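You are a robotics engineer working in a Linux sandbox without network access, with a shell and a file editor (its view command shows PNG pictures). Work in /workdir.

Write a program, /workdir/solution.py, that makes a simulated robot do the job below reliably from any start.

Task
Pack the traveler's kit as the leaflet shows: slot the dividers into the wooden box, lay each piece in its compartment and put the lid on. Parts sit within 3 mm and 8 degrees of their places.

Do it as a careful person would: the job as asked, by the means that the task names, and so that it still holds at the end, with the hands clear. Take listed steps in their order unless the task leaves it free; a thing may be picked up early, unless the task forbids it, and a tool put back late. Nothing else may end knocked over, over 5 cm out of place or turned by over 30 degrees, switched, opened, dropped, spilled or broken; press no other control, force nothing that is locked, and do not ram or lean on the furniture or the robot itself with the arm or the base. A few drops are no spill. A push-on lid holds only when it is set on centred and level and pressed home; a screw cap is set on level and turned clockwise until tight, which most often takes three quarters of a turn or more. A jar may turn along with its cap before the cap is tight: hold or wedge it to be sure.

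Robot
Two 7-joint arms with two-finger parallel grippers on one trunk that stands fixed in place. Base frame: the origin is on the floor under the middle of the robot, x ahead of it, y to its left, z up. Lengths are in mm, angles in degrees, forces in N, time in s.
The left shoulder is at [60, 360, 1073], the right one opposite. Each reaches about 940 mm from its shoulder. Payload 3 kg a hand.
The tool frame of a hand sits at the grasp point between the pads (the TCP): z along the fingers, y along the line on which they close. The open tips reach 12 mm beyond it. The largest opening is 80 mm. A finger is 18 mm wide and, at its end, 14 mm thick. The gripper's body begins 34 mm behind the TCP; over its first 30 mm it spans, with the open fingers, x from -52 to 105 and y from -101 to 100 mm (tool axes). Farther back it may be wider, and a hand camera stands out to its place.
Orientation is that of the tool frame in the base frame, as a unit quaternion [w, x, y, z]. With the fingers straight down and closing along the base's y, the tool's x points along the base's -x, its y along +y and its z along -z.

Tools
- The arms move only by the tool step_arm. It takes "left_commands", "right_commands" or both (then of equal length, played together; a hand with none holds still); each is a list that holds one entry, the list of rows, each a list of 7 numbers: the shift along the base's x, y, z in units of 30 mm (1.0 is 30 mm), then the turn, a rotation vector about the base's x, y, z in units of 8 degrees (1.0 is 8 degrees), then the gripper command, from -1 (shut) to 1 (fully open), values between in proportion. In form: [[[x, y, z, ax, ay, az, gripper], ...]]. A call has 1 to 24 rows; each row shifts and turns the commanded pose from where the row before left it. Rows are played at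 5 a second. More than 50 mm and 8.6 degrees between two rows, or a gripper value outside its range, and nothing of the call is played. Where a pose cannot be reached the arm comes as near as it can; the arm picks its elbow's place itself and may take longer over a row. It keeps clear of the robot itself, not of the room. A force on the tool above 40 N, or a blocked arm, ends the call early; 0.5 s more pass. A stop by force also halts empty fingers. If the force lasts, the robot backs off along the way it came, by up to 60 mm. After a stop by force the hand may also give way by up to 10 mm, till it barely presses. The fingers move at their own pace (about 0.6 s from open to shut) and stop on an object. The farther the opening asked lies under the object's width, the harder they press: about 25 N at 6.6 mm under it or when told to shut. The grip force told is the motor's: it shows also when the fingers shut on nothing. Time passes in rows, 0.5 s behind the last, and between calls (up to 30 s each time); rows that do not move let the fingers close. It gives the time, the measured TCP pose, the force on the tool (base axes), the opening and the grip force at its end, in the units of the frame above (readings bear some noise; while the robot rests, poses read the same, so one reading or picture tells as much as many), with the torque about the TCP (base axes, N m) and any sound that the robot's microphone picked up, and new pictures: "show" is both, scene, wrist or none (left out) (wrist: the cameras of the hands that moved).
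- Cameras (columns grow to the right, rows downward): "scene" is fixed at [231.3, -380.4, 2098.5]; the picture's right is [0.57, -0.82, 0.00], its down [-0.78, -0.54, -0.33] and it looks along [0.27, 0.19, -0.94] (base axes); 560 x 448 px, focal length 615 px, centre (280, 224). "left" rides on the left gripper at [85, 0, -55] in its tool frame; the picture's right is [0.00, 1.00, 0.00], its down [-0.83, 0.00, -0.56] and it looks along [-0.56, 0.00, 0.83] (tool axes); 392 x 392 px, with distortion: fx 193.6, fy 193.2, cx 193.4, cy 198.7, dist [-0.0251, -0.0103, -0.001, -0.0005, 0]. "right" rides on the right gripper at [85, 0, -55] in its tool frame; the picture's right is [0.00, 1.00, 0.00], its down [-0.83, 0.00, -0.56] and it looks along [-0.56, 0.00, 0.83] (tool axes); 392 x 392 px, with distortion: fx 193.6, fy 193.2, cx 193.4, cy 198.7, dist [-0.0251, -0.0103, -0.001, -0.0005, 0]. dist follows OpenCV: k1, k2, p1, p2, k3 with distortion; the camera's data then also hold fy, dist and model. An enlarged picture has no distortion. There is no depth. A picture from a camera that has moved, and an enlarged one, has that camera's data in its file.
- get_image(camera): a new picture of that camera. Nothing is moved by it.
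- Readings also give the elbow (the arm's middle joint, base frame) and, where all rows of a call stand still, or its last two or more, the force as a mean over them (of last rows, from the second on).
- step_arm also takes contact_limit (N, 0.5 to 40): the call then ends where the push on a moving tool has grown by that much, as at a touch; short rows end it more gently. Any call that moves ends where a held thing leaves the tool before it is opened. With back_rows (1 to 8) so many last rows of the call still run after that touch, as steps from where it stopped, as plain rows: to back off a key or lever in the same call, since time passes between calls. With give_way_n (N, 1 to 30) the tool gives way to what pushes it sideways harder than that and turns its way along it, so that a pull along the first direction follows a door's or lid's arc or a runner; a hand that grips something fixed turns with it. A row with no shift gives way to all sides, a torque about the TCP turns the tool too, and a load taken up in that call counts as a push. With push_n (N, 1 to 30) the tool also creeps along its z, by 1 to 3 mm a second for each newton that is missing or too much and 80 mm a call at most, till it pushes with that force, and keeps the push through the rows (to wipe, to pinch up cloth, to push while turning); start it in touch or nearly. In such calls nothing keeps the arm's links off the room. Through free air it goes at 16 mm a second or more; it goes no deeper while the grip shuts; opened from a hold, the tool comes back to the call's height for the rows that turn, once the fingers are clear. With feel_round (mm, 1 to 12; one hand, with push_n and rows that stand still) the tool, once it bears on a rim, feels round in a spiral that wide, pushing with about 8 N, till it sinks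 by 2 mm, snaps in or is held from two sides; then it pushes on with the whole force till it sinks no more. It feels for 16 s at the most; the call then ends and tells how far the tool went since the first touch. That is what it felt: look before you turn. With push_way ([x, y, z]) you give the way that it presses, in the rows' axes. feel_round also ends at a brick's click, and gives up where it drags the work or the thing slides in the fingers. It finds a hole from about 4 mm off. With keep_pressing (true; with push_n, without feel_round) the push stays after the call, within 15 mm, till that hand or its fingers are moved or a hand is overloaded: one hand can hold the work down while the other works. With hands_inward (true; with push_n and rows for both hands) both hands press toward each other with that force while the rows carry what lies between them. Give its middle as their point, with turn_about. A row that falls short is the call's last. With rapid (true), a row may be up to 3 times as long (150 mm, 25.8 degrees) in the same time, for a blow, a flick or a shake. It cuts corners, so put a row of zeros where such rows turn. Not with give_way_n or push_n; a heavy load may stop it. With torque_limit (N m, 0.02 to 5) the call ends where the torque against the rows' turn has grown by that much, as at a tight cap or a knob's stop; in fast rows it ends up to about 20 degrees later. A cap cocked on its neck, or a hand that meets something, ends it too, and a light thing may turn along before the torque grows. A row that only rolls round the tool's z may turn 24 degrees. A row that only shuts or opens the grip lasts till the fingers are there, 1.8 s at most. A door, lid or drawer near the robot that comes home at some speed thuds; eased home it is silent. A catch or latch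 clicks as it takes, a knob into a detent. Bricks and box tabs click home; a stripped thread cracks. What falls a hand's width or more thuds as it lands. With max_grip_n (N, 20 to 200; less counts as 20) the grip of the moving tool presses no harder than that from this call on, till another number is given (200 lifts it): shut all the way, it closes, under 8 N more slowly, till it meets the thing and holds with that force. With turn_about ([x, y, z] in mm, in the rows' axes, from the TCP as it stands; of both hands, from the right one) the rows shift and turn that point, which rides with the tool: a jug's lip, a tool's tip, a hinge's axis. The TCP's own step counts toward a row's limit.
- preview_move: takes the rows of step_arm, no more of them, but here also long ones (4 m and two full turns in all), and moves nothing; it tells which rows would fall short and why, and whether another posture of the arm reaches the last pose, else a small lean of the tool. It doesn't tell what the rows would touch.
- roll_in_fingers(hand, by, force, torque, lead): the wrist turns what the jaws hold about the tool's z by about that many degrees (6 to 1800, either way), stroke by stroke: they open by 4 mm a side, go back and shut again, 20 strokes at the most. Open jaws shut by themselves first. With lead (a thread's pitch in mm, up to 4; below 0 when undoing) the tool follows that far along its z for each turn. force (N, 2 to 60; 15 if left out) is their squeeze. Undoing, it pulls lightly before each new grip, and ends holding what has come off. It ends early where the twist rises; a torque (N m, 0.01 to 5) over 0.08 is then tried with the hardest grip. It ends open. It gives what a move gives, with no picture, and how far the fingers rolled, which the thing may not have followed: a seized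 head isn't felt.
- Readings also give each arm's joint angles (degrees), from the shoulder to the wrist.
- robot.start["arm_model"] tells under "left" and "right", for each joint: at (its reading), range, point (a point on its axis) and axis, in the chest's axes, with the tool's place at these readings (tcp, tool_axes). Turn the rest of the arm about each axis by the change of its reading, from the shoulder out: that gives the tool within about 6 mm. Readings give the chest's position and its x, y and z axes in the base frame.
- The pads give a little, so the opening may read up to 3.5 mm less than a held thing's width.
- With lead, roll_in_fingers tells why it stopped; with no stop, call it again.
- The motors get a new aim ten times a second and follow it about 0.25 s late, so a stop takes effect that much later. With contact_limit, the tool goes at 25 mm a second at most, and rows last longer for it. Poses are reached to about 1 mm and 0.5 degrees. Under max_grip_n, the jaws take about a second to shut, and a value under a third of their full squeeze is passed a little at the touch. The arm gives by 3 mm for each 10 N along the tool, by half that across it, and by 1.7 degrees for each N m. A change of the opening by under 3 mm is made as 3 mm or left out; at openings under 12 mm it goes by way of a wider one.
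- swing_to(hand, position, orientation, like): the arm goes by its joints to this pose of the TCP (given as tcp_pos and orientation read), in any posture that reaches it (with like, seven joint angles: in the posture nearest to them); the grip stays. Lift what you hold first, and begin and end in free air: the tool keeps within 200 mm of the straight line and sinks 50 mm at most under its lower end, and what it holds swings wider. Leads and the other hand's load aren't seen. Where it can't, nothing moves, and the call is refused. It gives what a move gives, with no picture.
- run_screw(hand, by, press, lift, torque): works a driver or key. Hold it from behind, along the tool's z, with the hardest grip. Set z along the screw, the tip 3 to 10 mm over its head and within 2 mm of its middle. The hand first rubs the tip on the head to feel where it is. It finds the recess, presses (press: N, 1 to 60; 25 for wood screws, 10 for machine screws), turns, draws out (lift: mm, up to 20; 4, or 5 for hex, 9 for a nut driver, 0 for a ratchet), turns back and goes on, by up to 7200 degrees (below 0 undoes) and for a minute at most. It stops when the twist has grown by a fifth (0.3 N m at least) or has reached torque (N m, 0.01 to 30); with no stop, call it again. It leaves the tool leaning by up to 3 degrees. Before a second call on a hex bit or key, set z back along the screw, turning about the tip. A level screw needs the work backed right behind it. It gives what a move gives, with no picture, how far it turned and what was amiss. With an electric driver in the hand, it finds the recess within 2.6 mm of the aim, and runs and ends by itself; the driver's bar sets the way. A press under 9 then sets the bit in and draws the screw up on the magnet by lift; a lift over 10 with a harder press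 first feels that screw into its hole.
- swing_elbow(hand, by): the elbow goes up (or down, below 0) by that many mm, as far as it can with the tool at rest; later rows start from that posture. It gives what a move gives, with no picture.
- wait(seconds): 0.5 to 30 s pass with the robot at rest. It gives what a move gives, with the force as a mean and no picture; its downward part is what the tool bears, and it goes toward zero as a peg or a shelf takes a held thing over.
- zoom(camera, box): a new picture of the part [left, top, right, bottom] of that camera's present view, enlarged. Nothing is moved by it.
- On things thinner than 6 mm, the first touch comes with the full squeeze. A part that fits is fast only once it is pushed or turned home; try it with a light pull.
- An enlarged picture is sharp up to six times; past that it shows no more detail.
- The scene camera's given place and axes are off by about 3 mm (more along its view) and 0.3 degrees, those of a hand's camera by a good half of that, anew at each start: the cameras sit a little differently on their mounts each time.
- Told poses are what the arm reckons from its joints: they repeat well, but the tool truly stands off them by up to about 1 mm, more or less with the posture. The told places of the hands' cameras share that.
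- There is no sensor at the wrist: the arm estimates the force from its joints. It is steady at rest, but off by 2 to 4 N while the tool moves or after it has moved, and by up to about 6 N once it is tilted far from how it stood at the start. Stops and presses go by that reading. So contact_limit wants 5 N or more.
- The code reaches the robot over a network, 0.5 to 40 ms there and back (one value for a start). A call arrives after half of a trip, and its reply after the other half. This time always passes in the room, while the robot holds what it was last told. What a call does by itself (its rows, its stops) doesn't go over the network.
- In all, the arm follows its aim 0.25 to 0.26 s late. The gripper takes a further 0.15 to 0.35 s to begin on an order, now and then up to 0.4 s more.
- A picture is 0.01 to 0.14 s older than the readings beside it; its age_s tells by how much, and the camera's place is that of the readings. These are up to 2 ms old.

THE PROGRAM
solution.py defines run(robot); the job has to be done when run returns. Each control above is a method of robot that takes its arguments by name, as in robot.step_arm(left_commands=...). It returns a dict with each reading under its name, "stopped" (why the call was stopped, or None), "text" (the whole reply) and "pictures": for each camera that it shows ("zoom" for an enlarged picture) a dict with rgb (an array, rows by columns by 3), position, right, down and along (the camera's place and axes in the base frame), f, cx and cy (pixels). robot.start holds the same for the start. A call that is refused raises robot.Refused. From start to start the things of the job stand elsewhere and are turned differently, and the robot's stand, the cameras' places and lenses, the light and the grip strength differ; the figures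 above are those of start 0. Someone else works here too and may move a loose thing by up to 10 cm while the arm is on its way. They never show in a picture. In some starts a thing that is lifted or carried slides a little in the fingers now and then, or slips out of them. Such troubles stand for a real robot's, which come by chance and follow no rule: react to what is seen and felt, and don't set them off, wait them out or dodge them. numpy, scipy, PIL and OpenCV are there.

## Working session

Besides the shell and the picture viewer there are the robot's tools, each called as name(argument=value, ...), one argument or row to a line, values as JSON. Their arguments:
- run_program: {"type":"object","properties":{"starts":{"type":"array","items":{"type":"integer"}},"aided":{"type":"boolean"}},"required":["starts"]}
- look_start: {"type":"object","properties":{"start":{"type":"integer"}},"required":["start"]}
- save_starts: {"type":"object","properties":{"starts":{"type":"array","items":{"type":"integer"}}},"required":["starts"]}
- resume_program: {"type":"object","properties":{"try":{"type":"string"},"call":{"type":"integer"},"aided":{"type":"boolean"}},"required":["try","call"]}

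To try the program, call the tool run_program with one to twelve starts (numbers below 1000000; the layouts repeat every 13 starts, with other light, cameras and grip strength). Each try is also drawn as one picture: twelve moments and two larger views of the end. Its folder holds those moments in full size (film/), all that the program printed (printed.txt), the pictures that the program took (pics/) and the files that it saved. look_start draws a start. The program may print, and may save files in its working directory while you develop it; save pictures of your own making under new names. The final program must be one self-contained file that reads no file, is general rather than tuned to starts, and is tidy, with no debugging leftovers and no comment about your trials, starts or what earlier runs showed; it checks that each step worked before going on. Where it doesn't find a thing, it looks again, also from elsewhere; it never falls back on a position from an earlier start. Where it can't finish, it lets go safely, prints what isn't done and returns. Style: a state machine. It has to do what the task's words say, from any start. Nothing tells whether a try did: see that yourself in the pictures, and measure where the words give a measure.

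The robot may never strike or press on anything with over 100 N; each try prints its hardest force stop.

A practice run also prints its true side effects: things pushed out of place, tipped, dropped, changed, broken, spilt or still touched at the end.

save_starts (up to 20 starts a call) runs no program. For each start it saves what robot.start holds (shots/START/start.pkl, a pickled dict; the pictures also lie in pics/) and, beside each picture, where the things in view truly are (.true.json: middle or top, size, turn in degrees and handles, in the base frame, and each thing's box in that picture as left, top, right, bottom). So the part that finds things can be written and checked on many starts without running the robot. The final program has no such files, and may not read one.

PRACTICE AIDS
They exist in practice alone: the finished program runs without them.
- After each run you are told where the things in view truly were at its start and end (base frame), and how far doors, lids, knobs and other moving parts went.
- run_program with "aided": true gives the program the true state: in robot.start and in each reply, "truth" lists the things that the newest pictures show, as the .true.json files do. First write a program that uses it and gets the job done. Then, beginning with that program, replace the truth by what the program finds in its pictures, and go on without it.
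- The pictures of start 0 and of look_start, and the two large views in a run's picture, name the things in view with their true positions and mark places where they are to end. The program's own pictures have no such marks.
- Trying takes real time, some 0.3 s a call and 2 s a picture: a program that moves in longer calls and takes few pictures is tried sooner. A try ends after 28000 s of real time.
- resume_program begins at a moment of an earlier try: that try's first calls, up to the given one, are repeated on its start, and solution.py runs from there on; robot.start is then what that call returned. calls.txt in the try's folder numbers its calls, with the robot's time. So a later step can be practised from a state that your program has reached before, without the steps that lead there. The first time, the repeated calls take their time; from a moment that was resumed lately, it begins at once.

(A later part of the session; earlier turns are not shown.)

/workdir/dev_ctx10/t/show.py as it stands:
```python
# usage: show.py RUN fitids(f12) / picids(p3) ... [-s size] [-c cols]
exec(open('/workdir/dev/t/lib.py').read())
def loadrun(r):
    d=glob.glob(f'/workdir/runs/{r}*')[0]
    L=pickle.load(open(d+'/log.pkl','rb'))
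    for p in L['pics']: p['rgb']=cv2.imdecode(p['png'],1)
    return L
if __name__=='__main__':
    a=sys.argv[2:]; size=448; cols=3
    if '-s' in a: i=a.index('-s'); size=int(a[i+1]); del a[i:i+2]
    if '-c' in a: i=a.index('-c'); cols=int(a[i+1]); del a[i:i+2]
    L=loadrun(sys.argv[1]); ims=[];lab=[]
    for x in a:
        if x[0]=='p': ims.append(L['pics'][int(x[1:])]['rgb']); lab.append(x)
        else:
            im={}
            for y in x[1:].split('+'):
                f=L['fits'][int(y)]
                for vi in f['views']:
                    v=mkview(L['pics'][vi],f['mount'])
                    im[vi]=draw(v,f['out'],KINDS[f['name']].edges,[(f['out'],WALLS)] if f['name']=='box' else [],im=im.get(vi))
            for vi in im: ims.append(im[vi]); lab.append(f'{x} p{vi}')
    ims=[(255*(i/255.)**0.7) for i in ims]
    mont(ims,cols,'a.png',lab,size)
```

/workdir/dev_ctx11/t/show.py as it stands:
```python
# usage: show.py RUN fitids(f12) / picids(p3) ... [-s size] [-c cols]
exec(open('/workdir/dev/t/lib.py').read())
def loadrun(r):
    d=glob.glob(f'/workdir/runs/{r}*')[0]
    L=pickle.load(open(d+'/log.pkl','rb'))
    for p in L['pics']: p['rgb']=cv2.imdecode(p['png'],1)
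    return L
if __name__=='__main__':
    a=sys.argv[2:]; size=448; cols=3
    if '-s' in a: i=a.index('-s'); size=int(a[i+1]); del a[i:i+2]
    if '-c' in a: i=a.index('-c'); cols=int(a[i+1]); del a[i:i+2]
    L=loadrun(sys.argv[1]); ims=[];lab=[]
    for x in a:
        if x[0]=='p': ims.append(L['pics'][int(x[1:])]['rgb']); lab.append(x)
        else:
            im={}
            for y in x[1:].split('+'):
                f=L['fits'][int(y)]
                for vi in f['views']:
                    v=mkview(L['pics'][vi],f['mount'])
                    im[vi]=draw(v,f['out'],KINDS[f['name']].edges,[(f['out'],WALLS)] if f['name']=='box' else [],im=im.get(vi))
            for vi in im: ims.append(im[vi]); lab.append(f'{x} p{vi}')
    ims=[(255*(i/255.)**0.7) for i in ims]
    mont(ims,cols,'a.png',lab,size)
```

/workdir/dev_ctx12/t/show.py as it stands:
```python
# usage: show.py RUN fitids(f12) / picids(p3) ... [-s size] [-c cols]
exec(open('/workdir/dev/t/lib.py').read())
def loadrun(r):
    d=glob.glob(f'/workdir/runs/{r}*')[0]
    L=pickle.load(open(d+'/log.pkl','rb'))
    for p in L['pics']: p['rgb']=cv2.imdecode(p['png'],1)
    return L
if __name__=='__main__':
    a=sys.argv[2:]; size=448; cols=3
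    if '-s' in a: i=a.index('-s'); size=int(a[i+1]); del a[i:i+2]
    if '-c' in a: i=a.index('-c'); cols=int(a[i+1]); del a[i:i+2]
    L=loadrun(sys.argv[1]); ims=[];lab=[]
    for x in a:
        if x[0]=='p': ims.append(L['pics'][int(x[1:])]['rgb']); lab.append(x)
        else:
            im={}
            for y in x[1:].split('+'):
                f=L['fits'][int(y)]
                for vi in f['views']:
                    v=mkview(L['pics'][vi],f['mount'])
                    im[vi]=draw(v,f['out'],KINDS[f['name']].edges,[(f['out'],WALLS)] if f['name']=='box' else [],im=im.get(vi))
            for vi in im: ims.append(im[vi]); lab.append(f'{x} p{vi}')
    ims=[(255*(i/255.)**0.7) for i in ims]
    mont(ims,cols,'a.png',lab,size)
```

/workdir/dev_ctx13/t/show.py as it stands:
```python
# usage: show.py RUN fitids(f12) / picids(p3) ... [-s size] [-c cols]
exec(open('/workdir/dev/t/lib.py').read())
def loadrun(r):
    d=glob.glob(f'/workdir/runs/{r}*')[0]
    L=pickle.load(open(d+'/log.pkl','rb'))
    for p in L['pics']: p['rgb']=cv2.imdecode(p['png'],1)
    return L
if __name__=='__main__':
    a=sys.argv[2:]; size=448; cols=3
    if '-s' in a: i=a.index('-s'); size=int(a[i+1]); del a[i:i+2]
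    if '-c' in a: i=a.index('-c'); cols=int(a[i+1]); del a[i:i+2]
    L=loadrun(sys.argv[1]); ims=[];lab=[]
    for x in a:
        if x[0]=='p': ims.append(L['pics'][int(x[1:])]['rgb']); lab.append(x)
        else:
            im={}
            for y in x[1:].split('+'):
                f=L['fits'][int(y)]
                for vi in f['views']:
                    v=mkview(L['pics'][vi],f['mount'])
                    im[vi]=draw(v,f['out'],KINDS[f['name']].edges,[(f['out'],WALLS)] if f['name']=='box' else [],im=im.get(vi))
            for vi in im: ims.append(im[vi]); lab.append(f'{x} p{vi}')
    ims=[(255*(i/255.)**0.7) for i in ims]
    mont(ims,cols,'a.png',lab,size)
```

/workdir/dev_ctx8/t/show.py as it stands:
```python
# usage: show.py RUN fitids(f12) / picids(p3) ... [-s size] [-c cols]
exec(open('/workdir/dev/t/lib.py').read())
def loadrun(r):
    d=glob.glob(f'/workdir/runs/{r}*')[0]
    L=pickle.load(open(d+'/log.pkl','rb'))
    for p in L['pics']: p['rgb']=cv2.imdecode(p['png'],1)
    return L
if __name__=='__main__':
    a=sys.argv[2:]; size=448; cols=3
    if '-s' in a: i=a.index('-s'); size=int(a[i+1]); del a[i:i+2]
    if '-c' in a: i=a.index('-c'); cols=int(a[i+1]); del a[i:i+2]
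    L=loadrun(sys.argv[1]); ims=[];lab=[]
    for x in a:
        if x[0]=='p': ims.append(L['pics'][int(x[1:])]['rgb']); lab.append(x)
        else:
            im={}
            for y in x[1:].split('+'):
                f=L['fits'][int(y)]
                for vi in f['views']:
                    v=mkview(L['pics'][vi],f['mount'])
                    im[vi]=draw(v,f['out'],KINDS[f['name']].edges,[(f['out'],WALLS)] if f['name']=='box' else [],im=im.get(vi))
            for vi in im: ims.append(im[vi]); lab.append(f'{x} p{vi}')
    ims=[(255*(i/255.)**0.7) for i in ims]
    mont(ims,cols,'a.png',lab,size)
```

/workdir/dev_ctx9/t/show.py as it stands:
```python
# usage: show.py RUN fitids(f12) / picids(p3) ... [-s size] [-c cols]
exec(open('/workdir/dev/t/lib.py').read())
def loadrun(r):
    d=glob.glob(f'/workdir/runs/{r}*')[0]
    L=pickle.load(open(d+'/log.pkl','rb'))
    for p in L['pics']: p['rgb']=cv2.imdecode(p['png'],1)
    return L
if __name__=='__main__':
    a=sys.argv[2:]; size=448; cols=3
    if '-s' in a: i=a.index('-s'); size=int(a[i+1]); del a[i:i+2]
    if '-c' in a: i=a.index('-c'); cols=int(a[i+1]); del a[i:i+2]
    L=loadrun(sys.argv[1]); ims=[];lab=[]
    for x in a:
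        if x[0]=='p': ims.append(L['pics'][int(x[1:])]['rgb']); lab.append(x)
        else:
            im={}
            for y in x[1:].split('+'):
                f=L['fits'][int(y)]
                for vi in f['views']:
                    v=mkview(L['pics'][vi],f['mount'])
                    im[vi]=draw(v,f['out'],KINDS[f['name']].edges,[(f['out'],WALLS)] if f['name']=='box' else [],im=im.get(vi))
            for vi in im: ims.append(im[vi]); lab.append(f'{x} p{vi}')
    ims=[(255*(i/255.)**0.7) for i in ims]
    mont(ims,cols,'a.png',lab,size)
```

```bash
cd /workdir && cat dev/p3.py
```

```text
# --------------------------------------------------------------------------------- planning

SHOULDERS = {"left": np.array([60.0, 360.0, 1073.0]), "right": np.array([60.0, -360.0, 1073.0])}
UPPER_ARM, FOREARM, ELBOW_CRANK = 326.5, 392.5, 12.1
WRIST_OFFSET, HAND_LENGTH = 88.0, 207.0
WRIST_MIDDLE, WRIST_RANGE = {"left": 45.0, "right": -45.0}, 164.0
FINGERS_DOWN = np.diag([-1.0, 1.0, -1.0])
TIP, PAD = 12.0, 5.0
HOOK = 6.0  # how deep a fingertip dips into a tape's hole
WALL_GAP = 20.0  # between the table and the wall on its right
EASY_LEAN = 18.0  # close in, a stronger lean straightens the wrist, which then rolls freely

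HOLDS = {  # how far the fingertips reach down from a thing's top, and how far over its place it is let go
    "bee tin": (9, 10), "tree tin": (9, 10), "teal tape": (7, 6), "red tape": (8, 1),
    "stamp box": (6, 9), "pink tickets": (6, 9), "manila tags": (6, 12), "key": (7, 5),
    **{name: (11, 0) for name in DIVIDERS},
}


def upright(x, y, z, yaw):
    pose = frame((x, y, z), yaw)
    pose[:3, :3] = pose[:3, :3] @ FINGERS_DOWN
    return pose


def tool_poses(tips, yaws, tilts=0.0):
    """Poses with the pads over the tips and their lowest edge at that height; tilt is about the closing line."""
    yaws, tilts, _ = np.broadcast_arrays(np.atleast_1d(yaws), tilts, np.atleast_2d(tips)[:, 0])
    tools = np.tile(np.eye(4), (len(yaws), 1, 1))
    turns = Rotation.from_euler("ZY", np.column_stack([yaws, -tilts]), degrees=True)
    tools[:, :3, :3] = turns.as_matrix() @ FINGERS_DOWN
    tools[:, :3, 3] = tips - PAD * tools[:, :3, 2] * [1, 1, 0]
    tools[:, 2, 3] += -TIP * tools[:, 2, 2] + 9 * np.abs(tools[:, 2, 0])
    return tools


def twist_of(tools):
    """How far the tools are turned about the vertical, whatever their lean."""
    return np.degrees(np.arctan2(-tools[..., 1, 0] - tools[..., 0, 1], tools[..., 1, 1] - tools[..., 0, 0]))


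def swing_of(tool):
    """The tool's lean as a level rotation vector."""
    return unit(np.cross(tool[:3, 2], UP)) * lean_of(tool)


def eased(tool, lean):
    """The pose set more upright, so that it leans by no more than that."""
    tool = tool.copy()
    tool[:3, :3] = rotation_matrix(-unit(swing_of(tool)) * max(lean_of(tool) - lean, 0)) @ tool[:3, :3]
    return tool


def winding(hand, tools):
    """About how far the last joint is turned from the middle of its range."""
    return wrap(bearing(hand, tools[..., :3, 3]) - twist_of(tools) - WRIST_MIDDLE[hand])


def wrist_of(hand, tools):
    """The wrist, with the elbow up: its centre, its turn from the middle of its range, its roll and its bend."""
    axis = tools[..., :3, 2]
    flange = tools[..., :3, 3] - HAND_LENGTH * axis - SHOULDERS[hand]
    forearm = unit(flange * [1, 1, 0])
    for share in (1, 0.6, 0.6, 0.6, 0):
        out = unit(forearm - (forearm * axis).sum(-1, keepdims=True) * axis)
        centre = flange - WRIST_OFFSET * out
        far = np.linalg.norm(centre, axis=-1, keepdims=True)
        droop = np.arccos(np.clip((far ** 2 + FOREARM ** 2 - UPPER_ARM ** 2) / (2 * far * FOREARM), -1, 1))
        slope = np.arcsin(centre[..., 2:] / far) - droop - np.radians(ELBOW_CRANK)
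        ahead = unit(centre * [1, 1, 0])
        forearm = forearm + share * (ahead * np.cos(slope) + UP * np.sin(slope) - forearm)
    turn = np.degrees(np.arctan2((out * tools[..., :3, 1]).sum(-1), -(out * tools[..., :3, 0]).sum(-1)))
    roll = np.degrees(np.arccos(np.clip((np.cross(axis, out) * np.cross(ahead, UP)).sum(-1), -1, 1)))
    bend = np.degrees(np.arctan2((forearm * out).sum(-1), (forearm * axis).sum(-1)))
    return centre + SHOULDERS[hand], wrap(turn - WRIST_MIDDLE[hand]), roll, bend


def strain(hand, tools, spare=0.0):
    """How hard the poses are for the arm: 0 where they are easy, infinite where they are out of its range."""
    centre, turn, roll, bend = wrist_of(hand, tools)
    slack = UPPER_ARM + FOREARM - np.linalg.norm(centre - SHOULDERS[hand], axis=-1)
    play = np.where(np.abs(winding(hand, tools)) < 170, WRIST_RANGE - np.abs(turn), 0)
    cost = np.maximum(1 - slack / 15, 0) + np.maximum(1 - play / 60, 0) + np.maximum(1 - bend / 15, 0) + roll / 100
    return np.where((slack > 1 + spare) & (play > 10 + spare + roll / 3) & (roll < 50), cost, np.inf)


def hand_points(opening):
    """Points on the surface of the hand, in the tool frame."""
    def shell(x, y, z):
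        points = grid(span(*x, 6), span(*y, 6), span(*z, 6))
        return points[np.isin(points[:, 0], x) | np.isin(points[:, 1], y) | (points[:, 2] == z[1])]

    finger = grid(span(-9, 9, 4.5), span(0, 1, 0.34), span(-34, TIP, 4))
    finger[:, 1] = opening / 2 + finger[:, 1] * (14.3 + 0.6 * np.maximum(-3.7 - finger[:, 2], 0))
    link = [at_height(disc(96), z) for z in (-110, -150, -210)]
    return np.vstack([finger, finger * [1, -1, 1], shell((-22, 22), (-101, 101), (-76, -34)),
                      shell((-52, -22), (-16, 16), (-80, -44)), shell((22, 108), (-22, 22), (-80, -45)),
                      grid([-30, 30], [-98, 98], [-90, -110]), grid([-25, 25], [-95], [-110, -150]), *link])


def clear(relief, hand, tools, opening, stride=1):
    """Which poses keep the hand and the wrist above the relief; with a stride it is only a quick first check."""
    def above(points):
        return (points[..., 2] > relief[cells_of(points)]).all(-1)

    points = hand_points(opening)[::stride] @ tools[:, :3, :3].transpose(0, 2, 1) + tools[:, None, :3, 3]
    centre, _, _, bend = wrist_of(hand, tools)
    radii = np.where(bend[:, None] < 11, (62, 170, 62), 62)  # a straight wrist may roll far out to the side
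    return above(points) & above(centre[:, None] + radii[:, None] * unit(grid([-1, 0, 1], [-1, 0, 1], [-1, 0])))


@dataclass
class Move:
    """One way to move a thing: where the tool takes it and where it leaves it."""
    hand: str
    take: np.ndarray
    leave: np.ndarray
    opening: float
    cost: float


class World:
    """Where the things were last seen, and what the arms can do with them from there."""

    def __init__(self, poses, borders):
        self.poses = poses
        points = cell_points(TABLE)
        past = {side: apply(inverse(pose), points)[:, 0].reshape(SHAPE) for side, pose in borders.items()}
        self.inset = -np.max(list(past.values()), axis=0)
        self.wall = borders["right"][1, 3] - WALL_GAP
        leaflet = np.clip(1.5 * (past["far"] + 4), 0, 300)
        self.room = np.float32(TABLE + 1 + leaflet + 999 * (past["right"] > WALL_GAP - 5))

    def having(self, **poses):
        """A copy in which some things stand elsewhere, or with None are gone."""
        other = copy.copy(self)
        other.poses = {name: pose for name, pose in {**self.poses, **poses}.items() if pose is not None}
        return other

    def without(self, *names):
        return self.having(**dict.fromkeys(names))

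    def place(self, name):
        return self.poses["box"] @ PLACES[name]

    def relief(self, margin):
        """For each cell, the height that the hand has to keep above."""
        solids = []
        for name, pose in self.poses.items():
            for x, y, length, width, bottom, top in KINDS[name].blocks:
                grown = length + 2 * margin, width + 2 * margin
                outline = disc(grown[0]) if KINDS[name].round else oblong(*grown, x, y)
                corners = apply(pose, np.vstack([at_height(outline, bottom), at_height(outline, top)]))
                solids.append((corners[:, 2].max() + 2, cv2.convexHull(np.float32(corners[:, :2]))[:, 0]))
        relief = np.zeros(SHAPE, np.float32)
        for top, outline in sorted(solids, key=lambda solid: solid[0]):
            paint(relief, outline, top)
        return np.maximum(relief, self.room)

    def effort(self, hand, tools, opening, spare=0.0):
        """The strain of the poses, raised where the hand passes close to something and infinite where it hits."""
        cost = strain(hand, tools, spare)
        hard, soft = self.relief(2.5 + spare / 2), self.relief(7)
        for relief, stride, penalty in ((hard, 23, np.inf), (hard, 1, np.inf), (soft, 1, 0.7)):
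            open_ones = np.flatnonzero(np.isfinite(cost))
            cost[open_ones[~clear(relief, hand, tools[open_ones], opening, stride)]] += penalty
        return cost

    def passable(self, tools, start, goal, opening):
        """From which of the poses the right hand can go along with a thing, all the way from start to goal."""
        stops = between(start, goal, int(np.linalg.norm((goal - start)[:3, 3]) / 8) + 3) @ inverse(start)
        on_way = (stops @ tools[:, None]).reshape(-1, 4, 4)
        return clear(self.relief(2.5), "right", on_way, opening).reshape(-1, len(stops)).all(1)

    def packing(self, name, spare=(0.0, 0.0), giver=None):
        """The best way to take a thing straight to its place in the box, or None.

        spare is for each end of the way; giver is the pose of the other hand, if that holds the thing.
        """
        if lies_flat(self.poses[name]):
            return self.pinching(name)
        holds, opening = packing_holds(name)
        takes = np.vstack([self.poses[name] @ frame(yaw=yaw) @ holds for yaw in own_turns(name)])
        leaves = np.tile(self.place(name) @ holds, (len(takes) // len(holds), 1, 1))
        under = [LIES_ON[name]] if name in LIES_ON and inside(self.poses["box"], self.poses[name]) else []
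        ground = self.poses[name][2, 3] + max(KINDS[name].size[2] - 6.5, 0) if under else TABLE
        takes[:, 2, 3] += np.maximum(ground + 1.2 - lowest_tip(takes), 0)
        moves = []
        for hand in hands_for(name):
            cost = self.without(*self.poses).effort(hand, leaves, opening, spare[1]) + np.abs(takes[:, 2, 0]) * 5
            if name == "lid":  # best not turned end for end, and held with the camera over the far long side
                cost += 2 * (leaves[:, :3, 1] @ self.place(name)[:3, 1]) ** 2
                cost += 3 * (np.abs(wrap(twist_of(leaves) - twist_of(takes))) > 90)
                cost += 4 * (leaves[:, :3, 0] @ heading(bearing(hand, self.place(name)[:3, 3])) < 0.3)
            if giver is not None:
                cost[np.linalg.norm(takes[:, :2, 3] - giver[:2, 3], axis=1) < 65] = np.inf
            open_ones = np.isfinite(cost)
            cost[open_ones] += self.without(name, *under).effort(hand, takes[open_ones], opening, spare[0])
            best = cost.argmin()
            moves += [Move(hand, takes[best], leaves[best], opening, cost[best])] * bool(np.isfinite(cost[best]))
        return min(moves, key=lambda move: move.cost, default=None)

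    def pinching(self, name):
        """The best way for the left hand to take a flat divider by its edges, near one end, or None."""
        pose, opening = self.poses[name], 31
        face = frame(apply(pose, (0, 0, 11)), yaw_of(pose), -np.degrees(np.arcsin(pose[2, 0])))
        insets = (0, 5, 10, 25, 40, 55) if name == "long divider" else (0, 5, 10)  # the rest is for the other hand
        ends, yaws, tilts, insets, heights = grid((0, 180), (0, 180), (0, 15, 30), insets, (-4, -2, 0, 1)).T
        tips = heading(ends) * (KINDS[name].size[0] / 2 - insets[:, None]) + heights[:, None] * UP
        takes = face @ tool_poses(tips, ends + yaws, np.where(yaws, tilts, -tilts))  # leaning away from its middle
        cost = self.without(name).effort("left", takes, opening) + tilts / 15 + heights / 3
        cost += np.maximum(10 - insets, 0) / 8 + insets / 80
        take = shifted(takes[cost.argmin()], -2 * UP)  # so that the tips brush what it lies on
        return Move("left", take, take, opening, cost.min()) if np.isfinite(cost.min()) else None

    def fetching(self, name, spare=0.0):
        """The ways to take a piece off the table, however awkward, as (cost, tool, opening, twist), best first.

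        twist is how far the closing jaws will turn the piece.
        """
        kind, pose, ways = KINDS[name], self.poses[name], []
        length, width, height = kind.size
        if kind.round:
            sides = [(np.arange(0, 360, 10), 0, length + 10, (-5, 0, 5))]
        elif name == "key":
            sides = [(np.array([0, 180]), 0, 22, (-8, 0, 8))]
        else:
            sides = [(turn + np.array([0, 180]), twist,
                      across / np.cos(np.radians(twist)) + 18 * np.tan(np.radians(abs(twist))) + 10,
                      span(-along / 2 + 11, along / 2 - 11, 12) if twist == 0 else (-5, 0, 5))
                     for turn, along, across in ((0, length, width), (90, width, length))
                     for twist in (0, -12, 12, -24, 24, -36, 36)]
        others = self.without(name)
        relief = others.relief(2.5)
        for turns, twist, opening, offsets in sides:
            if opening > 80:
                continue
            turn, tilt, offset, depth = grid(turns + twist, np.arange(-45, 46, 3), offsets, (0, 4)).T
            tip = max(pose[2, 3] + height - 13, TABLE + 2.5) if name != "key" else max(pose[2, 3] - 2, TABLE + 1.2)
            tips = at_height(pose[:2, 3] + offset[:, None] * heading(yaw_of(pose) + turn)[:, :2], tip)
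            tips[:, 2] += depth * (name != "key")
            tools = tool_poses(tips, yaw_of(pose) + turn, tilt)
            cost = np.abs(tilt) / 12 + np.abs(offset) / (6 if kind.round else 20) + depth / 8 + abs(twist) / 12
            cost += strain("right", tools, spare)
            chosen = cheapest(cost, len(cost))
            chosen = chosen[clear(relief, "right", tools[chosen], opening, 23)][:500]
            cost = cost[chosen] + others.effort("right", tools[chosen], opening, spare)
            ways += [(c, tool, opening, twist) for c, tool in zip(cost, tools[chosen]) if np.isfinite(c)]
        return sorted(ways, key=lambda way: way[0])

    def staging(self, name, later=None):
        """A way to move a piece to a free spot from which it can be packed, or None.

        later is the box's pose to come, whose way there has to stay free.
        """
        ways = self.fetching(name)
        if not ways:
            return None
        cost, take, opening, twist = ways[0]
        squared = self.poses[name] @ frame(yaw=twist)
        leave = eased(take, max(EASY_LEAN, lean_of(take) - 24))  # the piece then comes down edge first
        lowest = min(corners_of(name, leave @ inverse(take) @ squared)[:, 2].min(), lowest_tip(leave) - 1.5)
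        grasp = inverse(frame((*squared[:2, 3], lowest), yaw_of(squared))) @ leave
        others = self.without(name)
        then = others if later is None else others.having(box=later)
        free = np.uint8((others.relief(0) < TABLE + 2) & (self.inset > 0))
        for pose in [] if later is None else between(self.poses["box"], later):
            paint(free, footprint("box", pose), 0)
        room = cv2.distanceTransform(free, cv2.DIST_L2, 5)[::5, ::5].ravel() * CELL - KINDS[name].size[0] / 2
        spots = cell_points(TABLE).reshape(*SHAPE, 3)[::5, ::5].reshape(-1, 3)
        far = np.linalg.norm(spots[:, :2] - SHOULDERS["right"][:2], axis=1)
< truncated 16 characters >np.minimum(room, 45) - 0.05 * np.linalg.norm(spots - self.poses[name][:3, 3], axis=1)
        merit[(room < 14) | (far > 785) | (far < 570 + 7 * lean_of(leave)) | (spots[:, 1] > 0)] = -np.inf
        for _ in range(90):
            spot = spots[merit.argmax()]
            if not np.isfinite(merit.max()):
                break
            merit[np.linalg.norm(spots - spot, axis=1) < 20] = -np.inf
            turns = np.array([0, -15, 15, -30, 30] + ([] if lean_of(take) > 10 else [-60, 60, -90, 90, -135, 135]))
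            turns = turns + bearing("right", spot) - bearing("right", take[:3, 3])
            poses = np.array([frame(spot, yaw_of(squared) + turn) for turn in turns])
            leaves = poses @ grasp
            costs = others.effort("right", leaves, opening, 3) + np.arange(len(turns)) * 0.05
            for i in np.argsort(costs)[:4]:
                if np.isfinite(costs[i]) and then.having(**{name: poses[i]}).packing(name, (5, 0)):
                    return Move("right", take, leaves[i], opening, cost + costs[i])
        return None

    def dragging(self, name, goals, finger=0):
        """The best way to draw a piece by its top, with the fingertips, to one of the goals, or None.

        With finger 1 or -1 only that one presses on it, and the hand stays off to the side.
        """
        pose = self.poses[name]
        astride = name == LIES_ON["key"] and inside(self.poses["box"], self.poses.get("key", frame()))
        others = self.without(name, *["key"] * astride)
        opening = 60 if finger else 20 if astride or "tin" in name else 14
        tips = finger * (opening / 2 + np.array([0, 14])) if finger else (-21, 21)
        yaws = np.arange(0, 360, 180 if astride else 15)
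        ways = (0, -45, -90, -135) if pose[1, 3] < self.wall + 70 else (0,)  # outwards, or round towards the wall
        yaws, tilts, ways, leads = grid(yaws, np.arange(0, 41, 5), ways, (0, 4, 8)).T
        takes = tool_poses((0, 0, 0), yaw_of(pose) + yaws)
        outwards = tilts[:, None] * heading(bearing("right", pose[:3, 3]) + ways - 90)
        takes[:, :3, :3] = rotation_matrix(outwards) @ takes[:, :3, :3]
        corners = grid([-9, 9], tips, [TIP]) @ takes[:, :3, :3].transpose(0, 2, 1)
        lowest = corners[..., 2:] < corners[..., 2:].min(1, keepdims=True) + 1
        takes[:, :3, 3] = apply(pose, (0, 0, KINDS[name].size[2])) - (corners * lowest).sum(1) / lowest.sum(1)
        takes[:, :3, 3] += leads[:, None] * unit((goals[0] - pose)[:3, 3] * (1, 1, 0))  # towards the open
        return others.drawing(pose, goals, takes, tilts / 12 + leads / 4, opening)

    def hooking(self, name, goals, opening):
        """The best way to draw a tape to one of the goals with a leaning finger hooked into its hole, or None."""
        pose = self.poses[name]
        yaws, tilts, signs, sides = grid(np.arange(0, 360, 5), np.arange(25, 46, 3), (-1, 1), (-1, 1)).T
        takes = tool_poses(apply(pose, (0, 0, KINDS[name].size[2] - HOOK)), yaws, signs * tilts)
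        takes[:, :3, 3] += sides[:, None] * (opening / 2 + 7) * takes[:, :3, 1]
        return self.without(name).drawing(pose, goals, takes, tilts / 12, opening)

    def drawing(self, start, goals, takes, cost, opening):
        """The cheapest of these poses of the right hand from which it can take a piece along to one of the goals."""
        cost = cost + self.effort("right", takes, opening)
        takes, cost = takes[np.isfinite(cost)], cost[np.isfinite(cost)]
        for goal in goals if len(takes) else ():
            halfway, leaves = (at @ inverse(start) @ takes for at in between(start, goal, 3)[1:])
            total = cost + sum(self.effort("right", tools, opening) for tools in (halfway, leaves)) / 2
            total[np.abs(winding("right", takes) - winding("right", leaves)) > 190] = np.inf
            chosen = cheapest(total, 30)
            for best in chosen[self.passable(takes[chosen], start, goal, opening)]:
                return Move("right", takes[best], leaves[best], opening, total[best])
        return None

    def pulling(self, name):
        """A way to draw a piece that the jaws can't get round out into the open, or None."""
        pose = self.poses[name]
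        taken = (self.without(name).relief(3) > TABLE + 2) | (self.inset < 0)
        room = cv2.distanceTransform(np.uint8(~taken), cv2.DIST_L2, 5) * CELL
        ranked, outline = [], apply(pose, rim(KINDS[name].outline(1), 0, 5)[:, :3])
        for length, way in grid((30, 45, 70, 100, 140), np.arange(0, 360, 10)):
            goal = shifted(pose, length * heading(way))
            ahead = outline + np.linspace(0, length, 8)[1:, None, None] * heading(way)
            far = reach_to(goal)
            if not taken[cells_of(ahead)].any() and far < max(reach_to(pose) - 15, 780):
                space = min(room[cells_of(goal[:2, 3])], 80) + min(goal[1, 3] - self.wall, 140)
                ranked.append((length / 3 + max(far - 780, 0) - space, length, goal))
        ranked.sort(key=lambda entry: entry[0])
        goals = [goal for i, (_, length, goal) in enumerate(ranked) if sum(e[1] == length for e in ranked[:i]) < 3]
        if "tape" in name:  # pressed from above, it would tip up
            moves = (self.hooking(name, goals, opening) for opening in (20, 50, 78))
        else:
            moves = (self.dragging(name, goals, finger) for finger in (0, 1, -1) if goals)
        return next(filter(None, moves), None)

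    def blocker(self, name):
        """A loose piece that has to go before this thing can be moved, or None."""
        box, place = self.poses["box"], self.poses[name][:3, 3]
        loose = [other for other in PIECES
                 if other != name and other in self.poses and not inside(box, self.poses[other])]
        loose.sort(key=lambda other: np.linalg.norm(self.poses[other][:3, 3] - place) + 200 * (other == "key"))
        for count in range(1, len(loose) + 1):
            then = self.without(*loose[:count])
            if then.packing(name) or name in PIECES and (then.staging if then.fetching(name) else then.pulling)(name):
                return next((other for other in loose[count - 1::-1] if self.fetching(other)), None)
        return None

    def sliding(self, goal):
        """The best way to pull the box by a wall to the goal, or None."""
        box = self.poses["box"]
        spots = [(x, 70.5 * side, 0) for x in (-80, -40, 0, 40, 80) for side in (-1, 1)]
        spots += [(115.5 * side, y, 90) for y in (-35, 0, 35) for side in (-1, 1)]
        spots = np.vstack([spots, spots + np.array([0, 0, 180])])
        holds = tool_poses(at_height(spots[:, :2], RIM - 11), spots[:, 2])
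        takes, leaves = box @ holds, goal @ holds
        pull = unit(leaves[:, :2, 3] - takes[:, :2, 3])
        arm = takes[:, :2, 3] - box[:2, 3]
        cost = np.abs(arm[:, 0] * pull[:, 1] - arm[:, 1] * pull[:, 0]) / 60 + np.linalg.norm(arm, axis=1) / 100
        cost += self.without("box").effort("right", takes, 24) + self.without("box").effort("right", leaves, 24)
        cost[np.abs(winding("right", takes) - winding("right", leaves)) > 120] = np.inf
        best = cost.argmin()
        return Move("right", takes[best], leaves[best], 24, cost[best]) if np.isfinite(cost[best]) else None

    def peephole(self, hand, over, held):
        """A pose of the hand, near the one over the box, from which its camera sees the box past the held lid."""
        box, edges = self.poses["box"], rim(KINDS["box"].outline(), RIM, 4)
        points, tangents = apply(box, edges[:, :3]), edges[:, 3:6] @ box[:3, :3].T

        def merit(tool):
            corners = corners_of("lid", tool @ held)
            grazes = (corners[:, 2] < self.room[cells_of(corners)] + 15).any()
            if grazes or np.isinf(self.effort(hand, tool[None], KNOB, 3)):
                return -1
            rays = points - apply(tool, CAMERA_PLACE)  # an edge tells most where it is near and seen from above
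            sharpness = 100 * unit(rays)[:, 2] / np.linalg.norm(np.cross(tangents, rays), axis=1)
            seen = in_sight(tool, points, [(tool @ held, KINDS["lid"].blocks)])
            return min(*((seen * sharpness ** 2) @ np.abs(edges[:, 3:5])), 2)

        ways = grid((110, 150), bearing(hand, over[:3, 3]) + np.array([180, 150, 210, 120, 240, 90, 270]))
        return max((shifted(over, length * heading(way)) for length, way in ways), key=merit)

    def serves(self, names, spare=0.0):
        """Whether, with the box where it is, each of these things can be got to its place."""
        return (all(self.packing(name, (spare, spare)) for name in names if name not in PIECES)
                and not self.hindered(names, spare))

    def hindered(self, names, spare=0.0):
        """The pieces among these that can't be taken or can't be laid in, whatever other pieces are cleared away."""
        def able(name):
            laying = strain("right", self.place(name) @ packing_holds(name)[0], spare).min()
            alone = self.without(*(other for other in PIECES if other != name))
            return np.isfinite(laying) and (alone.packing(name) or alone.fetching(name) or alone.pulling(name))
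        return [name for name in names if name in PIECES and not able(name)]

    def box_goal(self, names, wanted=None):
        """Where to pull the box so that it serves these things, with the pieces to clear away first, or None.

        There it also leaves the hand room to fetch the wanted piece.
        """
        box = self.poses["box"]
        steps = grid(np.arange(-152, 81, 8), np.arange(-140, 141, 10), np.arange(-45, 46, 5))
        goals = np.tile(box, (len(steps), 1, 1))
        goals[:, :3, :3] = Rotation.from_euler("z", steps[:, 2], degrees=True).as_matrix() @ box[:3, :3]
        goals[:, :2, 3] += steps[:, :2]
        way = np.linalg.norm(steps[:, :2], axis=1)
        cost = way / 100 + np.abs(steps[:, 2]) / 50 + 0.5 * (way > 47) + 0.5 * (np.abs(steps[:, 2]) > 27)
        for name in names:
            holds = packing_holds(name)[0]
            starts = np.array([self.poses[name] @ frame(yaw=yaw) @ holds for yaw in own_turns(name)])
            open_ones = np.flatnonzero(np.isfinite(cost))
            least = np.full(len(open_ones), np.inf)
            for hand in hands_for(name):
                for hold in holds[np.isfinite(strain(hand, starts)).any(0) | (name in PIECES)]:
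                    leaves = goals[open_ones] @ (PLACES[name] @ hold)
                    least = np.minimum(least, strain(hand, leaves, 5) + 5 * abs(hold[2, 0]))
            cost[open_ones] += least * (0.5 if name == "lid" else 0.15)
        steps, goals, cost = (array[np.isfinite(cost)] for array in (steps, goals, cost))
        corners = goals[:, None, :3, :3] @ at_height(KINDS["box"].outline(), 0)[..., None]
        cost[self.inset[cells_of(corners[..., 0] + goals[:, None, :3, 3])].min(1) < 12] = np.inf
        in_way = {name: swept(box, steps, name, pose) for name, pose in self.poses.items()
                  if name != "box" and not inside(box, pose)}
        for name, hit in in_way.items():
            cost[hit] += 1.5 if name in PIECES and name != "key" and self.fetching(name) else np.inf
        for _, take, opening, _ in self.without("box").fetching(wanted)[:1] if wanted else []:
            hand = apply(take, hand_points(opening))
            cost[gap(box, steps, hand[hand[:, 2] < TABLE + RIM + 3]) < 7] = np.inf
        for _ in range(60):
            if not len(cost) or not np.isfinite(cost.min()):
                break
            best = cost.argmin()
            cleared = [name for name, hit in in_way.items() if hit[best]]
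            then = self.having(box=goals[best], **dict.fromkeys(cleared))
            rest = [name for name in names if name not in cleared]
            if all(then.packing(name, (3, 3)) for name in rest if name not in PIECES):
                stuck = then.hindered(rest, 3)
                movable = "key" not in stuck and all(self.fetching(name) for name in stuck)
                if movable and self.without(*cleared).sliding(goals[best]):
                    return goals[best], cleared + stuck
            cost[(np.abs(steps - steps[best]) < (9, 11, 6)).all(1)] = np.inf
        return None


def cheapest(costs, count):
    """The indices of so many of the finite costs at most, the lowest first."""
    return np.argsort(costs)[:min(np.isfinite(costs).sum(), count)]


def bearing(hand, points):
    way = points - SHOULDERS[hand]
    return np.degrees(np.arctan2(way[..., 1], way[..., 0]))


def reach_to(pose):
    return float(np.linalg.norm(pose[:2, 3] - SHOULDERS["right"][:2]))


def lowest_tip(tools):
    return tools[..., 2, 3] + TIP * tools[..., 2, 2] - 9 * np.abs(tools[..., 2, 0])


def inside(box, pose):
    return bool((np.abs(apply(inverse(box), pose[:3, 3])[:2]) < (118, 73)).all())


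def between(start, end, count=6):
    turn = wrap(yaw_of(end) - yaw_of(start))
    return [frame(start[:3, 3] + share * (end[:3, 3] - start[:3, 3]), yaw_of(start) + share * turn)
            for share in np.linspace(0, 1, count)]


def gap(box, steps, points):
    """For each step (x, y, turn) of the box, how far it then is from the nearest of the points."""
    way = heading(yaw_of(box) + steps[:, 2])
    x, y = (points[:, :2] - box[:2, 3] - steps[:, None, :2]).transpose(2, 0, 1)
    along, across = x * way[:, :1] + y * way[:, 1:2], y * way[:, :1] - x * way[:, 1:2]
    return np.maximum(np.abs(along) - 118.5, np.abs(across) - 73.5).min(1)


def swept(box, steps, name, pose):
    """For each step of the box, whether it comes too close to that thing on its way."""
    points = np.vstack([apply(pose, rim(KINDS[name].outline(), 0, 8)[:, :3])[:, :2], footprint(name, pose)[:4]])
    least = min(8.0, gap(box, np.zeros((1, 3)), points)[0] - 1.5)
    return np.any([gap(box, steps * share, points) < least for share in (0.15, 0.3, 0.5, 0.75, 1)], axis=0)


def hands_for(name):
    return ("left", "right") if name == "lid" else ("right",)


def own_turns(name):
    """The turns that leave a thing looking the same."""
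    if "tape" in name:
        return np.arange(0, 360, 15)
    return (0, 180) if "short" in name or name == "lid" else (0,)


def packing_holds(name):
    """The tool poses, in a thing's own frame, with which it can be set into the box, and the opening for them."""
    length, width, height = KINDS[name].size
    if name == "lid":
        yaws, tilts = grid(np.arange(0, 360, 10), (-16, -22, -28, -34)).T  # so the camera sees past it
        return tool_poses((0, 0, KNOB_TOP - 16), yaws, tilts), KNOB + 16
    tip = height - HOLDS[name][0]
    if name in DIVIDERS:
        yaws, tilts = grid((0, 180), (0, -6, 6, -12, -18)).T
        return tool_poses(heading(yaws) * (86 - length / 2) + (0, 0, tip), yaws, tilts), 16
    if KINDS[name].round:
        return tool_poses((0, 0, tip), (45, 135, 225, 315)), length + 10
    return tool_poses((1 if name == "key" else 0, 0, tip), (0, 180)), 14 if name == "key" else width + 10
```

```bash
cd /workdir && cp -r dev dev_ctx14 && cat dev/t/rum.py; cat dev/t/lib.py; cat dev/p0.py | sed -n 15,106p; grep -n "WALLS\|NOTCHES\|RIM\b\|FLOOR" dev/p1.py
```

```text
exec(open('/workdir/dev/t/show.py').read().split("\nif __name__")[0])
import multiprocessing as mp
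TN.update({'first short divider':'short divider','second short divider':'short divider'})
def job(a):
    r,i=a; L=loadrun(r); f=L['rum'][i]; name=f['name']; cast=table_cast([mkview(p) for p in L['pics'][:3]])
    vs=[mkview(dict(L['pics'][v],cast=cast),f['mount']) for v in f['views']]; t0=time.time()
    others={n:p for n,p in f['poses'].items() if n!=name}
    tries=rummage(vs,name,f['start'],f['ground'].astype(np.float32),f['screens'])
    tries=[(p,(q-accounted_for(vs,name,p,others))*exposed(vs,name,p,f['screens'])) for p,q in tries]
    old=max(tries,key=lambda t:t[1]); tries=[(p,q*wooden(vs,name,p,f['screens'])) for p,q in tries]
    T=[t for t in L['pics'][f['views'][-1]]['truth'] if t['name']==TN[name] and 'size' in t]
    def err(p):
        c=apply(p,(0,0,KINDS[name].size[2]/2)); t=min(T,key=lambda t:np.linalg.norm(c-t['centre'])); return c-t['centre'],t
    if not T: return f'{r} {i} no truth'
    p,q=max(tries,key=lambda t:t[1]); e,t=err(p)
    wrong=max([q for p,q in tries if np.linalg.norm(err(p)[0])>8],default=0)
    return f"{r[:3]}/{r[-3:]} {i} {name[:5]} q{q:.2f} wrong {wrong:.2f} err {e.round(1)} tilt {np.degrees(np.arccos(p[2,2])):.0f}/{t['tilt']} wood {wooden(vs,name,p,f['screens']):.2f} | old q{old[1]:.2f} err {np.linalg.norm(err(old[0])[0]):.0f} wood {wooden(vs,name,old[0],f['screens']):.2f}"
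if __name__=='__main__':
    J=[]
    for pat in sys.argv[1:]:
      for d in sorted(glob.glob('/workdir/runs/'+pat+'*')):
        r=d.split('/')[-1]; L=pickle.load(open(d+'/log.pkl','rb')); seen=[]
        for i,f in enumerate(L.get('rum',[])):
            T=sorted(tuple(t['centre']) for t in L['pics'][f['views'][-1]]['truth'] or [] if t['name']==TN[f['name']] and 'size' in t)
            key=(f['name'],np.array(T).mean(0) if T else np.zeros(3))
            if any(k[0]==key[0] and np.linalg.norm(k[1]-key[1])<4 for k in seen): continue
            seen.append(key); J.append((r,i))
    with mp.Pool(2) as P:
        for s in P.imap(job,J): print(s,flush=True)
import sys,pickle,glob,time; sys.path.insert(0,'/workdir/dev')
exec(''.join(open(f).read() for f in sorted(glob.glob('/workdir/dev/p[0-9].py'))))
_wi=World.__init__
def _wi2(s,poses,borders): _wi(s,poses,borders); s.borders=borders
World.__init__=_wi2
from layouts import truth
from mont import mont
def mkview(p,mount=np.eye(4)):
    T=np.eye(4); T[:3,:3]=p['R']; T[:3,3]=p['tcp']
    v=View(p,T,p['w'],mount,p.get('cast',np.array([-0.03,-0.1]))); v.rgb=p['rgb']; return v
def draw(v,pose,edges,screens=(),sc=2,im=None,col=(0,255,0)):
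    if im is None: im=cv2.resize(v.rgb,None,fx=sc,fy=sc,interpolation=cv2.INTER_CUBIC)
    P=apply(pose,edges[:,:3]); k=facing(edges,apply(inverse(pose),v.camera()[:3,3]))
    k&=v.shows(P,screens)
    for u in v.project(P[k]): cv2.circle(im,tuple(np.rint(((u+.5)*sc-.5)*16).astype(int).tolist()),16,col,-1,cv2.LINE_AA,4)
    return im

TN={'box':'keepsake box','lid':'keepsake box lid','divider rest':'divider rest','key rest':'key rest','long divider':'long divider','bee tin':'bee seal tin','tree tin':'tree seal tin','teal tape':'teal washi tape','stamp box':'postage stamp box','pink tickets':'pink ticket bundle','manila tags':'manila tag bundle','red tape':'red washi tape','key':'little brass key'}
def alltruth(s):
    T={}
    for k in (s%13,s%13+13):
        if k<20: T.update(truth(k))
    o=glob.glob(f'/workdir/runs/008_start{s%13}/out.pkl')
    if o:
        for p in pickle.load(open(o[0],'rb'))['survey']:
            for t in p['truth']:
                if 'short' not in t['name'] and 'size' in t: T.setdefault(t['name'],t)
    return T
def tpose(t): return frame([*t['centre'][:2],t['foot_top_z'][0]],t['yaw'])

TABLE = 740.0
UP = np.array([0.0, 0.0, 1.0])


# --------------------------------------------------------------------------------- geometry

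def frame(position=(0, 0, 0), yaw=0.0, pitch=0.0, roll=0.0):
    pose = np.eye(4)
    pose[:3, :3] = Rotation.from_euler("ZYX", [yaw, pitch, roll], degrees=True).as_matrix()
    pose[:3, 3] = position
    return pose


def shifted(pose, by):
    """The pose moved along the base's axes."""
    pose = pose.copy()
    pose[:3, 3] += by
    return pose


def apply(pose, points):
    return np.asarray(points, float) @ pose[:3, :3].T + pose[:3, 3]


def inverse(pose):
    return np.linalg.inv(pose)


def yaw_of(pose):
    return float(np.degrees(np.arctan2(pose[1, 0], pose[0, 0])))


def laid_on(z, pose):
    """The pose made level, at that height."""
    return frame((*pose[:2, 3], z), yaw_of(pose))


def same_way(pose, other):
    """The pose, turned end for end if it then points more like the other."""
    return pose @ frame(yaw=180 * (pose[:3, 0] @ other[:3, 0] < 0))


def lean_of(pose):
    return float(np.degrees(np.arccos(np.clip(abs(pose[2, 2]), 0, 1))))


def wrap(angle, period=360.0):
    return (angle + period / 2) % period - period / 2


def heading(angle):
    angle = np.radians(angle)
    return np.stack([np.cos(angle), np.sin(angle), 0 * angle], -1)


def rotation_vector(matrix):
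    return Rotation.from_matrix(matrix).as_rotvec(degrees=True)


def turn_from(start, end):
    """The rotation vector, in the base's axes, that leads from one pose to the other."""
    return rotation_vector(end[:3, :3] @ start[:3, :3].T)


def rotation_matrix(vector):
    return Rotation.from_rotvec(vector, degrees=True).as_matrix()


def unit(vectors):
    return vectors / np.maximum(np.linalg.norm(vectors, axis=-1, keepdims=True), 1e-9)


def grid(*axes):
    return np.stack(np.meshgrid(*axes, indexing="ij"), -1).reshape(-1, len(axes)).astype(float)


def span(low, high, step):
    return np.linspace(low, high, int(np.ceil(abs(high - low) / step)) + 1)


def oblong(length, width, x=0.0, y=0.0):
    return np.array([[-1, -1], [1, -1], [1, 1], [-1, 1]]) * [length / 2, width / 2] + [x, y]


def disc(diameter, x=0.0, y=0.0):
    return heading(np.arange(0, 360, 7.5))[:, :2] * diameter / 2 + [x, y]


def at_height(outline, z):
    return np.column_stack([outline, np.full(len(outline), float(z))])

104:FLOOR, RIB_TOP, RIM, LIP = 5.0, 26.0, 40.0, 6.0
106:WALLS = [block(237, 6, RIM, 0, 70.5), block(237, 6, RIM, 0, -70.5),
107:         block(6, 147, RIM, 115.5), block(6, 147, RIM, -115.5)]
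113:    "box": Kind((237, 147, RIM),
114:                np.vstack([rim(oblong(237, 147), RIM, 4), rim(oblong(225, 135), RIM, 4, side=-1),
115:                           rim(oblong(225, 135), FLOOR, 7, side=-1, face=-1), rim(oblong(237, 147), 0, 7, face=-1)]),
117:                blocks=[*WALLS, *RIBS, block(237, 147, FLOOR)],
148:    "long divider": frame((0, 0, FLOOR)),
149:    "first short divider": frame((CROSS_SLOTS[0], 0, FLOOR), 90),
150:    "second short divider": frame((CROSS_SLOTS[1], 0, FLOOR), 90),
151:    "bee tin": frame((-79.5, 34.5, FLOOR)),
152:    "tree tin": frame((-79.5, -34.5, FLOOR)),
153:    "teal tape": frame((-10.5, 34.5, FLOOR)),
154:    "stamp box": frame((-10.5, -34.5, FLOOR)),
155:    "pink tickets": frame((69, 34.5, FLOOR)),
156:    "manila tags": frame((69, -34.5, FLOOR)),
157:    "red tape": frame((-10.5, 34.5, FLOOR + 15)),
158:    "key": frame((69, -34.5, FLOOR + 14.7)),
159:    "lid": frame((0, 0, RIM - LIP)),
163:NOTCHES = {name: [(x, 17) for x in CROSS_SLOTS] if name == "long divider" else [(0, 5)] for name in DIVIDERS}
```

```bash
cd /workdir && python3 dev/t/show.py 063_start311 p38 p39 p40 p41 -s 330 -c 4
```

```text
(no output)
```

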